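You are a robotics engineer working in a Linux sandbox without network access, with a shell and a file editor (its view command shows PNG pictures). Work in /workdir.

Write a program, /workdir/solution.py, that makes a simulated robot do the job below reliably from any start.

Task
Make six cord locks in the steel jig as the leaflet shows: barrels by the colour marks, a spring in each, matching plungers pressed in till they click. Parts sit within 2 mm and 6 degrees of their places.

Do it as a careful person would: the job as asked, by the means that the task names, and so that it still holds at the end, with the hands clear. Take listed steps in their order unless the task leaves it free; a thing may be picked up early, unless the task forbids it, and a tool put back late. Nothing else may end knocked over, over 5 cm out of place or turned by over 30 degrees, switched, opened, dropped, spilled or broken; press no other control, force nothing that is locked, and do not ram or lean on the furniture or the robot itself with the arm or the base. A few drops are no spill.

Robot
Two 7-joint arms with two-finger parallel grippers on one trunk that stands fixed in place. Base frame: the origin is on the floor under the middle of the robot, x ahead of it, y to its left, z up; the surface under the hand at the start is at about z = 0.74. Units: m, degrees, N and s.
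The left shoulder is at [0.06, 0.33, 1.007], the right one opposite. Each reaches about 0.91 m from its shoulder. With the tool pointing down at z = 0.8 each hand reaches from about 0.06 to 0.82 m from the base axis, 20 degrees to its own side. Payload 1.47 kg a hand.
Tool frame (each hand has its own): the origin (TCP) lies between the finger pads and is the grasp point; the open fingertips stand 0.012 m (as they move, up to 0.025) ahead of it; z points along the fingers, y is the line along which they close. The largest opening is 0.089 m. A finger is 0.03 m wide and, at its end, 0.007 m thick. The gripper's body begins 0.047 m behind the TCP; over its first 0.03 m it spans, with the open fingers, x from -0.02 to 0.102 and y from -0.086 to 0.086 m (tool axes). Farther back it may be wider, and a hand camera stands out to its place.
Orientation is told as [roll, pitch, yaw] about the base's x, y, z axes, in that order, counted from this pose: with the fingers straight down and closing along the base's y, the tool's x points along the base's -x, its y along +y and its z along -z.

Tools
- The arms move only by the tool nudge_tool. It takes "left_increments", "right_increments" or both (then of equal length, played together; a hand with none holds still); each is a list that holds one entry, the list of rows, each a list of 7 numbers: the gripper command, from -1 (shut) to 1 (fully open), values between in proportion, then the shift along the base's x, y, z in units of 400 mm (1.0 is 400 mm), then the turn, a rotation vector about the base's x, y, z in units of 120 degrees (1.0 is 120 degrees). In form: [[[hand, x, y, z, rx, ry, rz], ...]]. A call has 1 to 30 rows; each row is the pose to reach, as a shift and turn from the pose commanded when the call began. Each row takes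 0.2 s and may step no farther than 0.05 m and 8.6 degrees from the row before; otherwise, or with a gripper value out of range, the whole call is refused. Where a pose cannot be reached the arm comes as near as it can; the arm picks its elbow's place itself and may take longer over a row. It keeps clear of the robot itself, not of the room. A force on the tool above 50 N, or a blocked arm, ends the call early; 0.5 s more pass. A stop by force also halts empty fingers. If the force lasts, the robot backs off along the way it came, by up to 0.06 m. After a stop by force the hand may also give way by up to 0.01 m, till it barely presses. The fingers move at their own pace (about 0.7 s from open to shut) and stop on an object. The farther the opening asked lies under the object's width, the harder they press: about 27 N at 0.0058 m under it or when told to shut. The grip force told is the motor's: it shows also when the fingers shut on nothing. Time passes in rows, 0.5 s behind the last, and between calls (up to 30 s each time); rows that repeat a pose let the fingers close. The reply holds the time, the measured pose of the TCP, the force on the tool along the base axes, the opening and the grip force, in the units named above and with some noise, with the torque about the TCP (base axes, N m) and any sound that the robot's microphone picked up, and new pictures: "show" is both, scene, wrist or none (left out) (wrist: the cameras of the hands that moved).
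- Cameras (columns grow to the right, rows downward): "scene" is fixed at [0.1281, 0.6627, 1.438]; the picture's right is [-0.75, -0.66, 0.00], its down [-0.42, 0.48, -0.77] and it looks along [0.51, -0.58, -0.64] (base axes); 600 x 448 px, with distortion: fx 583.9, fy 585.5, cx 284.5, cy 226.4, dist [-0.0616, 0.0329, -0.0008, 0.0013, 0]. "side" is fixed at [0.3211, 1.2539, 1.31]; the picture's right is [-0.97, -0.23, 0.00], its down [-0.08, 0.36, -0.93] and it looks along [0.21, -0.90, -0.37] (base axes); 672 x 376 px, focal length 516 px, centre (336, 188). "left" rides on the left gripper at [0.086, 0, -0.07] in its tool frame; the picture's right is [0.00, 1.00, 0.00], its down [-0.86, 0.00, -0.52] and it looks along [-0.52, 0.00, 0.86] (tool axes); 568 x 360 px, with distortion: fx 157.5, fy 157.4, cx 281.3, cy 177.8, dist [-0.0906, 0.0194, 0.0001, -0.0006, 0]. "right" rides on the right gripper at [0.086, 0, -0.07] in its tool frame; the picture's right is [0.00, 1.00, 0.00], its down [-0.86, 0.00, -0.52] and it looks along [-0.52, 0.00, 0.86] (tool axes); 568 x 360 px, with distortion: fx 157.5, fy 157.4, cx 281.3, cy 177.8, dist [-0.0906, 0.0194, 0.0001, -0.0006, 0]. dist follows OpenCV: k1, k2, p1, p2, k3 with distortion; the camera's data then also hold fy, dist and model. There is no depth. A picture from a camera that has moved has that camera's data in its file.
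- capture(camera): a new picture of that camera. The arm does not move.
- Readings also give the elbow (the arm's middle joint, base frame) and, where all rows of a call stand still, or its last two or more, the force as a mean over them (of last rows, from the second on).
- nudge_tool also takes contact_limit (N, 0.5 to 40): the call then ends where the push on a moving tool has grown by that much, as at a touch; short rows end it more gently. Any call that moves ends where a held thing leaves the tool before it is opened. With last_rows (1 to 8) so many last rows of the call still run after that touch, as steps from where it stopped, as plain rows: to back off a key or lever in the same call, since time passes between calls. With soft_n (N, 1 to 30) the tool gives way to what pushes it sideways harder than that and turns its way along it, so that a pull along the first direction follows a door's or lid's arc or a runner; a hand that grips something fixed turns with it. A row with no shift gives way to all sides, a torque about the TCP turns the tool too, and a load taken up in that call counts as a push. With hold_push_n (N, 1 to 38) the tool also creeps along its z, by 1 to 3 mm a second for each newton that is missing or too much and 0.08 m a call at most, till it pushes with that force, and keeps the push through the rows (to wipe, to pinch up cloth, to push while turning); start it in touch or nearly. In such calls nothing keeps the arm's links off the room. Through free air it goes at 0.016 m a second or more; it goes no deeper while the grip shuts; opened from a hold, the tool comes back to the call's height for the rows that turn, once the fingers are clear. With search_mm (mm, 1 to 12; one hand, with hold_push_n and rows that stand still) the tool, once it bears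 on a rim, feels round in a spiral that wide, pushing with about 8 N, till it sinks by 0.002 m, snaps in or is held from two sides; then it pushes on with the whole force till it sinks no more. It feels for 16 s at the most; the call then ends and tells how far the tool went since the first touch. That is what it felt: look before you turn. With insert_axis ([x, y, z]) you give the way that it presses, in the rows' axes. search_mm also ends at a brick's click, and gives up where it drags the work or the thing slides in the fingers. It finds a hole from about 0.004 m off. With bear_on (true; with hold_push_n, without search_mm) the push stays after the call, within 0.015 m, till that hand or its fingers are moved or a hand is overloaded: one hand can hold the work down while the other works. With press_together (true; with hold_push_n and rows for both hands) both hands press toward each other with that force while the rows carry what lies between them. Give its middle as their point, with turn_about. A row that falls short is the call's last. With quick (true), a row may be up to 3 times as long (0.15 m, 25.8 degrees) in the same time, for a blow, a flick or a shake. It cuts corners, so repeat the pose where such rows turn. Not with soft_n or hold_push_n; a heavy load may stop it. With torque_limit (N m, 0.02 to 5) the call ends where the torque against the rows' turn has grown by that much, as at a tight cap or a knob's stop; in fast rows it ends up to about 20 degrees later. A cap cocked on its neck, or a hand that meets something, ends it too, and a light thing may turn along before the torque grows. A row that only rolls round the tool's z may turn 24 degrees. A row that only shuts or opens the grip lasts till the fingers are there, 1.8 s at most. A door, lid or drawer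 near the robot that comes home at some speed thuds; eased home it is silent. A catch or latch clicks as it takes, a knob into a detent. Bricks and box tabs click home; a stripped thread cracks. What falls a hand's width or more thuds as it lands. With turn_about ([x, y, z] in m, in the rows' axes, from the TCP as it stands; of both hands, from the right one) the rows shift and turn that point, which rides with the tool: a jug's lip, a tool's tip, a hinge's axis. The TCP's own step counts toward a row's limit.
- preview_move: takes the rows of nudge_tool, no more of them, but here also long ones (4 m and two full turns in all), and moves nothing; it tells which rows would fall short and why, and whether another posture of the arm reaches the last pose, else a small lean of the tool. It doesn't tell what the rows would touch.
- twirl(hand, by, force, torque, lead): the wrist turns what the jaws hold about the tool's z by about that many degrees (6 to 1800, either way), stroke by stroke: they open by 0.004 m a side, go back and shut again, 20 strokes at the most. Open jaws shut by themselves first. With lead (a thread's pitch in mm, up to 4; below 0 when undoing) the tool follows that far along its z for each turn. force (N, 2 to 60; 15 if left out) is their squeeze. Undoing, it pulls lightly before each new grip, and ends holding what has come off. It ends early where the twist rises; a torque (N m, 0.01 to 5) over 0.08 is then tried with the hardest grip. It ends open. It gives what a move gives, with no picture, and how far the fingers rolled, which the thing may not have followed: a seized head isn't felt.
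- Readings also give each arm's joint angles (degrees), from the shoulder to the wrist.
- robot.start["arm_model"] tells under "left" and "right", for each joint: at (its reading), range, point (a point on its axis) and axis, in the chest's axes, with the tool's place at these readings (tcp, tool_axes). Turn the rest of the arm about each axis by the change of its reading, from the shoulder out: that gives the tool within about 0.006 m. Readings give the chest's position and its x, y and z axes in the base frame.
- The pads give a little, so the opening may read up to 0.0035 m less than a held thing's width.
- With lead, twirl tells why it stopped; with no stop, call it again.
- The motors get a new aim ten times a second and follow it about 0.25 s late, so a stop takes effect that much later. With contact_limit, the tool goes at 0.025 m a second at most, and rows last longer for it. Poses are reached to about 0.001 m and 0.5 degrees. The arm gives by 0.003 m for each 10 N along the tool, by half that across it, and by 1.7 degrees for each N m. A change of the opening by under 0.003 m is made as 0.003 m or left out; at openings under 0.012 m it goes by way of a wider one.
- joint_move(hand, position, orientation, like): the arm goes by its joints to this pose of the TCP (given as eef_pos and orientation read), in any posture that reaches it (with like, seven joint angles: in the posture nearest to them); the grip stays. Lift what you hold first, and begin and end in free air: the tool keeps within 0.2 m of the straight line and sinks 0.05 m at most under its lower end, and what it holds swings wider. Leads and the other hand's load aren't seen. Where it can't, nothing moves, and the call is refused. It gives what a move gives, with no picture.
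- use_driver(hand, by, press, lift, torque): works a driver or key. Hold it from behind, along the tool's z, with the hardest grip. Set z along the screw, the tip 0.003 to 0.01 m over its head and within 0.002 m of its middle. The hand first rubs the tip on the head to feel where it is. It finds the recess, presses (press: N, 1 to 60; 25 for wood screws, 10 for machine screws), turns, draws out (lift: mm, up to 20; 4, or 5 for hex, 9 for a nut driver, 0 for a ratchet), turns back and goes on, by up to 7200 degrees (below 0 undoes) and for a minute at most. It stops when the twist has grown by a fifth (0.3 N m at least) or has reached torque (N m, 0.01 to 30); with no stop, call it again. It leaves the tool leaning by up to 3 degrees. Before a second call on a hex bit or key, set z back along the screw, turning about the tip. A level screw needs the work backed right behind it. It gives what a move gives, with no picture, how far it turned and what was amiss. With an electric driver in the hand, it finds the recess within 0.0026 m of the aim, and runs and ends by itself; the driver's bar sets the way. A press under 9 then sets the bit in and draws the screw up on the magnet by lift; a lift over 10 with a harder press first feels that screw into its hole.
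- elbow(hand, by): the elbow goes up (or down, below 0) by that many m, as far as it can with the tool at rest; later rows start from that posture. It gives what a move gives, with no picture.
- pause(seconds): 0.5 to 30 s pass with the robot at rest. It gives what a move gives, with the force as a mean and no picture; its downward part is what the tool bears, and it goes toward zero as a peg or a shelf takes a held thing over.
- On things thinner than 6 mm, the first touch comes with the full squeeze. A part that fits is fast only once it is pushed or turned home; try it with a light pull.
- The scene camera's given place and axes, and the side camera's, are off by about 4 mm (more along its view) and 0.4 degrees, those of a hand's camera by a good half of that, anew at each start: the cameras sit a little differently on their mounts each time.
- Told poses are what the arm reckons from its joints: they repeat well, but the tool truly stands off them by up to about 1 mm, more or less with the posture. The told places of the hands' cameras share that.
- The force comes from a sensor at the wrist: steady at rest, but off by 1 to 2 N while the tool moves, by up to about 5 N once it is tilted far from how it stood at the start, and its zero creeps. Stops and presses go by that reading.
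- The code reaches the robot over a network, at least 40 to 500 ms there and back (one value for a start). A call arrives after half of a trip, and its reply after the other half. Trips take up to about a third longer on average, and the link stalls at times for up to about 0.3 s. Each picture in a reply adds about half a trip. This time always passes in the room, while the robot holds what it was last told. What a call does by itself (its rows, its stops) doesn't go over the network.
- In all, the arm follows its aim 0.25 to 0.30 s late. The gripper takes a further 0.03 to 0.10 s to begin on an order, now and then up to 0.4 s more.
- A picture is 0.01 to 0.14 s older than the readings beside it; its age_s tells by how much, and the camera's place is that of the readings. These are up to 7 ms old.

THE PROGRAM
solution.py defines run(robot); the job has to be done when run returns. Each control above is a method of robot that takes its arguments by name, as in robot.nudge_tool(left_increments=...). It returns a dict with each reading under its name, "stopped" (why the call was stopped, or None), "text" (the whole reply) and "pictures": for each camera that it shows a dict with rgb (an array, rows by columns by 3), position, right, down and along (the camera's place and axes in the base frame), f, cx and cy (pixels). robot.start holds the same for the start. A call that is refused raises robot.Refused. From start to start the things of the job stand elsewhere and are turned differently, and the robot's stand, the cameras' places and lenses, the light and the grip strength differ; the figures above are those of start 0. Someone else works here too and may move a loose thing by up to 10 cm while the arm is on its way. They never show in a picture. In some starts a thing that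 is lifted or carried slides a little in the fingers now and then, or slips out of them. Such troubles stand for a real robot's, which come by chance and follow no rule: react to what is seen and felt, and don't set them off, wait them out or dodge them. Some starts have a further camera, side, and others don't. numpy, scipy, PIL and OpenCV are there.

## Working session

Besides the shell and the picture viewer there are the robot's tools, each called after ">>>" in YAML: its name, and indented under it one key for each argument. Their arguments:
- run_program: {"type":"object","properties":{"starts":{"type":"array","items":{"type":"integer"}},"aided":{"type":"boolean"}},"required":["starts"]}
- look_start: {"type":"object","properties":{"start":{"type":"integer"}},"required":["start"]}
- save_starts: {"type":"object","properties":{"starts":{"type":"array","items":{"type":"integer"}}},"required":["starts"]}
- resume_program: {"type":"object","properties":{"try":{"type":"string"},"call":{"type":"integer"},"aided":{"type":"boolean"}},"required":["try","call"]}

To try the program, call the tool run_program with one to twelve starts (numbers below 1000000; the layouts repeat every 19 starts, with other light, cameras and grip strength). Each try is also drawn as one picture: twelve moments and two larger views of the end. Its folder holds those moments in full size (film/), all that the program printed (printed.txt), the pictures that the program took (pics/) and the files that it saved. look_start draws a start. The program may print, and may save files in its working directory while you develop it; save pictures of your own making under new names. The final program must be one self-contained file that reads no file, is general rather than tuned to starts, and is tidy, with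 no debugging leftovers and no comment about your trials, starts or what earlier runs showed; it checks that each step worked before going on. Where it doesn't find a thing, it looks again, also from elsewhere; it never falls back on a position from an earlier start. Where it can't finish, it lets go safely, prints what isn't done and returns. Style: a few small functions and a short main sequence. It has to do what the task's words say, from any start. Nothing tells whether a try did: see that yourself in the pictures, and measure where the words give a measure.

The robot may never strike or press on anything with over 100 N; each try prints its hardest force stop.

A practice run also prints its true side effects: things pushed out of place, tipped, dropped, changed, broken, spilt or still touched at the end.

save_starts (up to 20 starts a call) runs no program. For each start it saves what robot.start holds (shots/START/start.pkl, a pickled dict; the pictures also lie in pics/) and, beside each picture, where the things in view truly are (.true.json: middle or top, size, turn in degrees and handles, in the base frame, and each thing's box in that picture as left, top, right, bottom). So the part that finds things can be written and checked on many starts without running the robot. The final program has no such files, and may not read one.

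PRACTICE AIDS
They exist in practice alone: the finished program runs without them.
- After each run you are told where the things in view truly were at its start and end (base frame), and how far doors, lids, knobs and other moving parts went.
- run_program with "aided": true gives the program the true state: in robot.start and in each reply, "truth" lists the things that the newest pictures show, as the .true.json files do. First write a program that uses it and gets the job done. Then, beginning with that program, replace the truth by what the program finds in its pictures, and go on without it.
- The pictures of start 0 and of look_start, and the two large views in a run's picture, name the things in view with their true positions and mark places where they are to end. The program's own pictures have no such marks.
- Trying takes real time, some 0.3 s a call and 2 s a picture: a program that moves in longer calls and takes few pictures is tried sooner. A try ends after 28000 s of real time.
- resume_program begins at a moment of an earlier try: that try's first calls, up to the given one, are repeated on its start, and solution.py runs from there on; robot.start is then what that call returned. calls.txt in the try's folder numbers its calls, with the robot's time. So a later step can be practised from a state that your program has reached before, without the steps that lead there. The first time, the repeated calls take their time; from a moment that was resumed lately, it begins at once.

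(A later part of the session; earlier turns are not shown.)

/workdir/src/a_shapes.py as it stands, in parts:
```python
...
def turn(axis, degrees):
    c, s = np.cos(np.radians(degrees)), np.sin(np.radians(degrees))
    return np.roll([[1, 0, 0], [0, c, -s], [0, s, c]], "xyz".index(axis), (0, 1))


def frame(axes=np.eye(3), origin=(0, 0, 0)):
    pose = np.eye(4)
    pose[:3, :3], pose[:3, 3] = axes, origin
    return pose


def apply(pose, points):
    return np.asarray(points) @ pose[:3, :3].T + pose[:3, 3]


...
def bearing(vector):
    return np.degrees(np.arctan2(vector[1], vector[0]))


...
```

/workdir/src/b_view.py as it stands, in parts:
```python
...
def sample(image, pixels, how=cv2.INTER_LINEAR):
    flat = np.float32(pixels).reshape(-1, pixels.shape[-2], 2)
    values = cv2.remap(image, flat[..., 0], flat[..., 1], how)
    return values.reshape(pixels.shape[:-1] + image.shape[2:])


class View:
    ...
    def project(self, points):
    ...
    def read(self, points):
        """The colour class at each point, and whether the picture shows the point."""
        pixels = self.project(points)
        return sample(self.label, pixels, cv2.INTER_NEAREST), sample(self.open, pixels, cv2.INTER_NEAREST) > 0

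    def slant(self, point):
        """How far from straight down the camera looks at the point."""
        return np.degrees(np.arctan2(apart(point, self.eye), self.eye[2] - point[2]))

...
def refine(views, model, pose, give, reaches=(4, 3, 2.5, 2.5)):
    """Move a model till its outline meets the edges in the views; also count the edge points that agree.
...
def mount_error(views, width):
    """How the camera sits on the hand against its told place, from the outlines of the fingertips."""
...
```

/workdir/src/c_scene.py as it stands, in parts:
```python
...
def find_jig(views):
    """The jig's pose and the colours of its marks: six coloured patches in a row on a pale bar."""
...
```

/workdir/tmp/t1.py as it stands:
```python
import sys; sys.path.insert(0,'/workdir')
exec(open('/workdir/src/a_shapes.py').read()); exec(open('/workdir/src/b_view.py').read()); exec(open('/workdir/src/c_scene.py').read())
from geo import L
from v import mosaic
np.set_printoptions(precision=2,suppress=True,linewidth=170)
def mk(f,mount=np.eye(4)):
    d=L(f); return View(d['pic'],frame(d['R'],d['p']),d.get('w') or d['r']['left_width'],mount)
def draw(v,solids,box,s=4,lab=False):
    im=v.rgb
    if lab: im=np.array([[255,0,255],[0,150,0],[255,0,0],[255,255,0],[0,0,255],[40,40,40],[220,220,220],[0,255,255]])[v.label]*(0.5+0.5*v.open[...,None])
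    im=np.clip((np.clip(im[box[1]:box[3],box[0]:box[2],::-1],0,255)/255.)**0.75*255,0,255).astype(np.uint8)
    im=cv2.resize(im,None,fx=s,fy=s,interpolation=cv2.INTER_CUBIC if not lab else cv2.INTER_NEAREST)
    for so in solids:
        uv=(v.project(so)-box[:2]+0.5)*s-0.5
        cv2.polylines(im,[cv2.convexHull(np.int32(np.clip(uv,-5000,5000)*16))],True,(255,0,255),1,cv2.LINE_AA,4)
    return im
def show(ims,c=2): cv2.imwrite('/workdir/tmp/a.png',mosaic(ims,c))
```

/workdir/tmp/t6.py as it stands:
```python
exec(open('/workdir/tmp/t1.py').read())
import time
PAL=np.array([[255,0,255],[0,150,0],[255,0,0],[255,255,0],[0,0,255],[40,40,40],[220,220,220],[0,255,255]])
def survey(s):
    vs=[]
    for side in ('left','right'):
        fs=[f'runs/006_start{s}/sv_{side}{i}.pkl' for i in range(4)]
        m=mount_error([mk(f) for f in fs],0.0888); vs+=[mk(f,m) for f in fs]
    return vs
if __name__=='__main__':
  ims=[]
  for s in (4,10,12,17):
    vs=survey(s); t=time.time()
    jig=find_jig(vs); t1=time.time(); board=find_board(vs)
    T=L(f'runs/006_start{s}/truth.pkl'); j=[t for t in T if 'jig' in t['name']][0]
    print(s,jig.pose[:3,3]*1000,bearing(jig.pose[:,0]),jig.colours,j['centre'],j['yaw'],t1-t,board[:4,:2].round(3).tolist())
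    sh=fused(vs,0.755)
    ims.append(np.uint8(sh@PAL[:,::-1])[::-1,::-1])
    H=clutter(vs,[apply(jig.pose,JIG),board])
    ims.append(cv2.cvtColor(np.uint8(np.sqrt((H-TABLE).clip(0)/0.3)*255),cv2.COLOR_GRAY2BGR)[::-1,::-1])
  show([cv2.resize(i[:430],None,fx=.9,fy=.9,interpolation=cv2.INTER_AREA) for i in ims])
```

View /workdir/tmp/a.png

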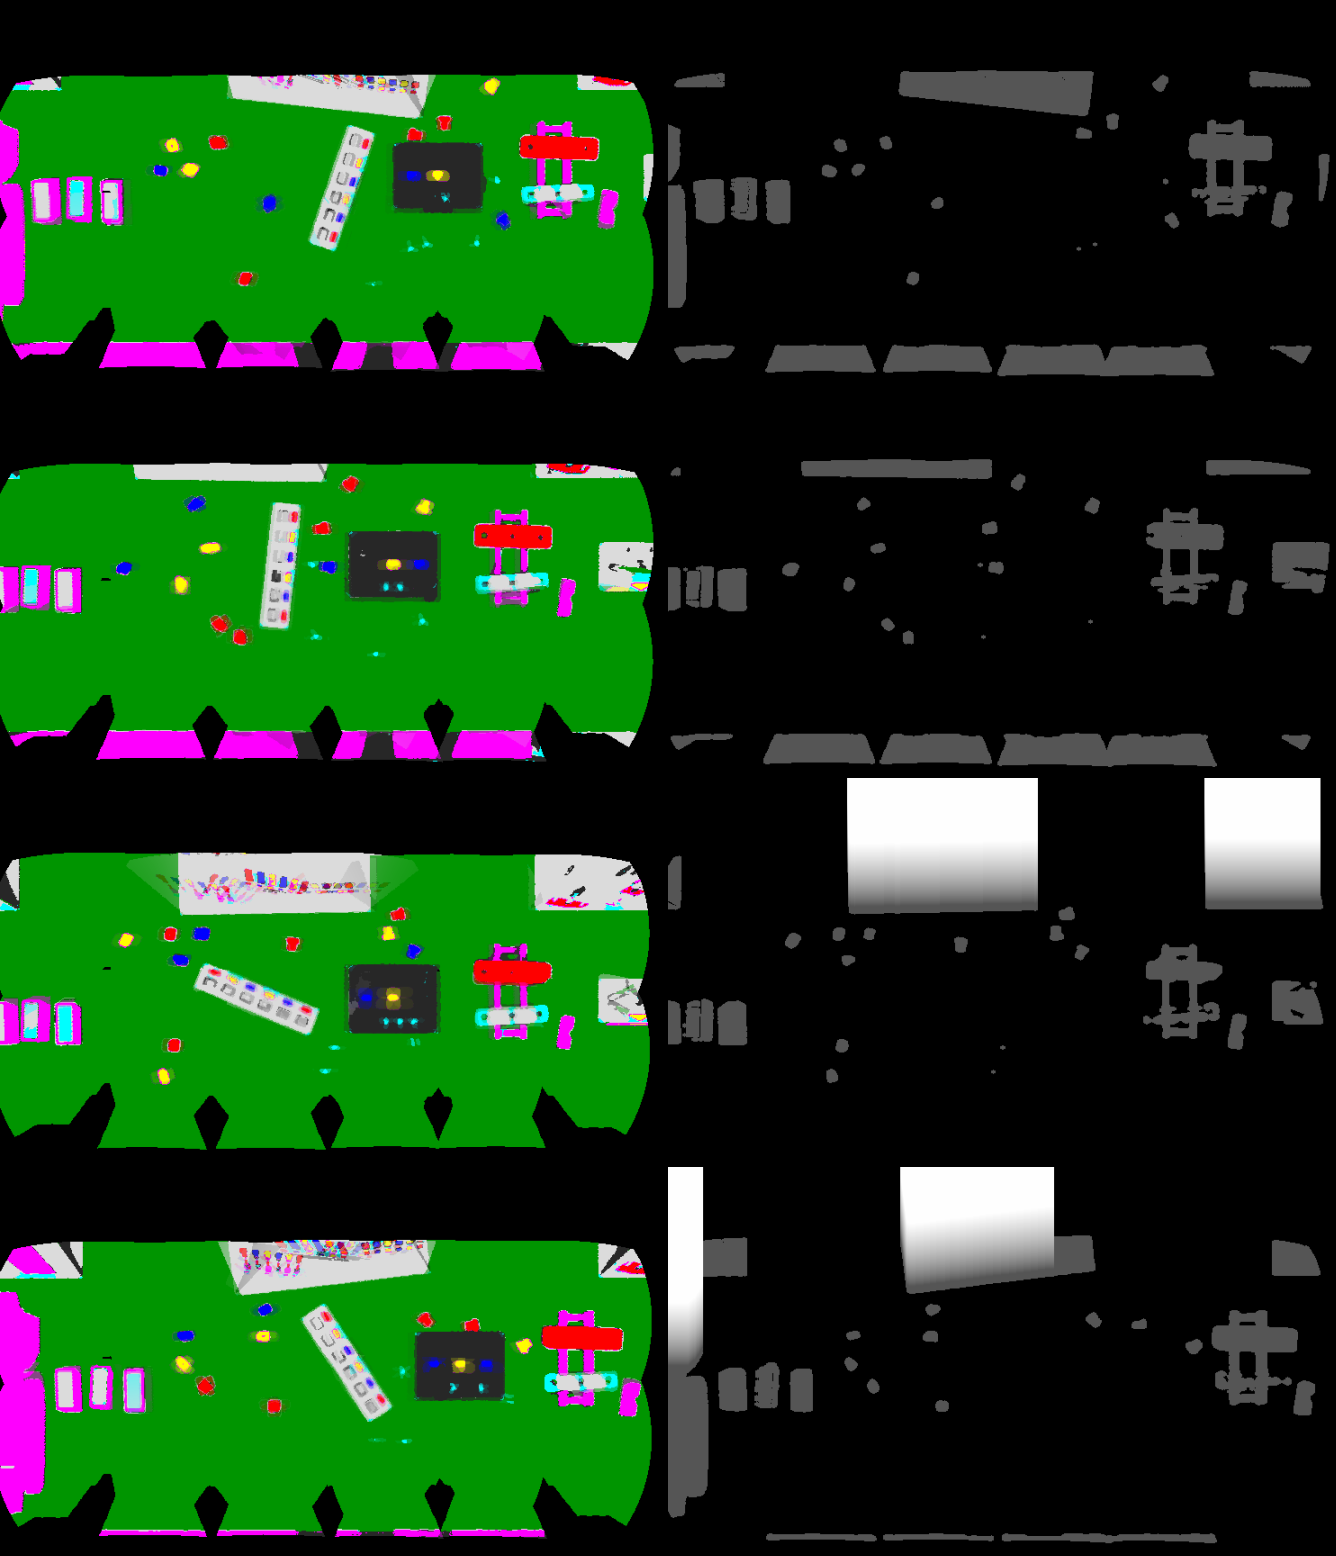

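```bash
cd /workdir; cat > tmp/t7.py <<'E'
__name__='x'
exec(open('/workdir/tmp/t6.py').read())
acc=[]
for s in (4,10,12,17):
    vs=survey(s); jig=find_jig(vs)
    m=mount_error([mk(f'runs/006_start{s}/sv_left{i}.pkl') for i in range(4)],0.0888)
    T=L(f'runs/006_start{s}/truth.pkl'); j=[t for t in T if 'jig' in t['name']][0]
    J=frame(turn('z',j['yaw']),np.array(j['centre'])+[0,0,0.01])
    for k in range(3):
        v=mk(f'runs/006_start{s}/jig{k}.pkl',m)
        P,n=refine([v],list(zip(MARKS,jig.colours)),jig.pose,(8,8,1.5,.2,.2,4))
        print(s,k,n,(np.linalg.inv(J)@P)[:3,3]*1000,round(bearing(P[:,0])-j['yaw'],2))
        i=np.argmin([v.slant(apply(P,p)) for p in POCKETS])
        g=np.arange(-36,36,0.1)*MM; X,Y=np.meshgrid(g[140:-140],-g)
        pts=apply(P,np.stack([X+POCKETS[i][0],Y,0*X],-1))
        im=sample(v.rgb,v.project(pts),cv2.INTER_CUBIC)
        im=np.uint8(np.clip(im[...,::-1],0,255)).copy()
        for w,h,c in ((27,19,(255,0,255)),(30,22,(0,255,0))):
            cv2.rectangle(im,(220-w*5,300-h*5),(220+w*5,300+h*5),c,1)
        cv2.line(im,(0,360-310),(439,360-310),(0,0,255),1); cv2.line(im,(0,360+310),(439,360+310),(0,0,255),1)
        acc.append(cv2.resize(im,None,fx=.5,fy=.5,interpolation=cv2.INTER_AREA))
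show(acc,6)
E
python3 tmp/t7.py; grep -h "barrel" runs/00[345]*/printed.txt | head -20
```

```text
4 0 256 [-0.45  2.35  0.09] 0.18
4 1 214 [-0.62  1.25 -0.23] 0.07
4 2 234 [ 0.69  0.98 -0.13] 0.14
10 0 259 [-0.06  0.46  0.24] 0.03
10 1 210 [0.55 0.46 0.19] -0.08
10 2 226 [-0.21  0.76  0.15] -0.06
12 0 210 [ 0.28  1.08 -0.41] 0.39
12 1 277 [0.2  1.23 0.02] 0.5
12 2 204 [ 0.36  1.48 -0.27] 0.42
17 0 271 [ 0.45  1.31 -0.05] -0.49
17 1 213 [-0.27  1.17 -0.01] -0.52
17 2 213 [-0.34  0.3  -0.26] -0.5
grasp barrel p [0.6765, 0.4738, 0.7815] o [0.0, 0.2, -159.2] F [-0.2, -0.3, 0.3] T [0.06, -0.01, -0.01] w 0.018 28.2 q [-10.1, 43.9, -4.0, 85.0, 3.6, 51.1, 5.6] []
   truth {'name': 'blue flat barrel', 'centre': [0.579, 0.313, 0.765], 'size': [0.026, 0.018, 0.03], 'yaw': 163.0, 'tilt': 0, 'foot_top_z': [0.75, 0.78]}
   truth {'name': 'blue flat barrel', 'centre': [0.579, 0.313, 0.765], 'size': [0.026, 0.018, 0.03], 'yaw': 163.0, 'tilt': 0, 'foot_top_z': [0.75, 0.78]}
   truth {'name': 'blue flat barrel', 'centre': [0.58, 0.313, 0.765], 'size': [0.026, 0.018, 0.03], 'yaw': 163.0, 'tilt': 1, 'foot_top_z': [0.749, 0.78]}
   truth {'name': 'blue flat barrel', 'centre': [0.579, 0.313, 0.765], 'size': [0.026, 0.018, 0.03], 'yaw': 163.0, 'tilt': 0, 'foot_top_z': [0.75, 0.78]}
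barrel p [0.7059, 0.274, 0.7909] F [-0.3, 0.1, 0.9] w 0.018 ['stopped in row 1 (left hand): the force on the tool changed by as much as was asked; the c']
barrel p [0.6638, 0.2869, 0.7899] F [0.2, -0.4, 0.4] w 0.018 ['stopped in row 1 (left hand): the force on the tool changed by as much as was asked; the c']
barrel p [0.6214, 0.3002, 0.7913] F [0.3, 0.0, 0.4] w 0.018 ['stopped in row 1 (left hand): the force on the tool changed by as much as was asked; the c']
barrel p [0.5797, 0.3125, 0.7915] F [0.1, -0.2, 0.2] w 0.018 ['stopped in row 1 (left hand): the force on the tool changed by as much as was asked; the c']
barrel p [0.5369, 0.3255, 0.7911] F [-0.3, -0.2, 0.7] w 0.018 ['stopped in row 1 (left hand): the force on the tool changed by as much as was asked; the c']
barrel p [0.495, 0.3384, 0.7911] F [0.0, 0.1, 0.8] w 0.018 ['stopped in row 1 (left hand): the force on the tool changed by as much as was asked; the c']
   truth red flat barrel [0.706, 0.274, 0.765] -17.0 0
   truth blue flat barrel [0.664, 0.287, 0.765] 163.0 0
   truth yellow flat barrel [0.622, 0.3, 0.765] -17.0 0
   truth blue flat barrel [0.579, 0.313, 0.765] 163.0 0
   truth yellow flat barrel [0.537, 0.326, 0.765] -18.0 0
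   truth red flat barrel [0.495, 0.338, 0.765] -17.0 0
   truth blue flat barrel [0.579, 0.312, 0.765] 163.0 0
   truth blue flat barrel [0.579, 0.312, 0.765] 163.0 0
   truth yellow flat barrel [0.622, 0.3, 0.765] -17.0 0
```

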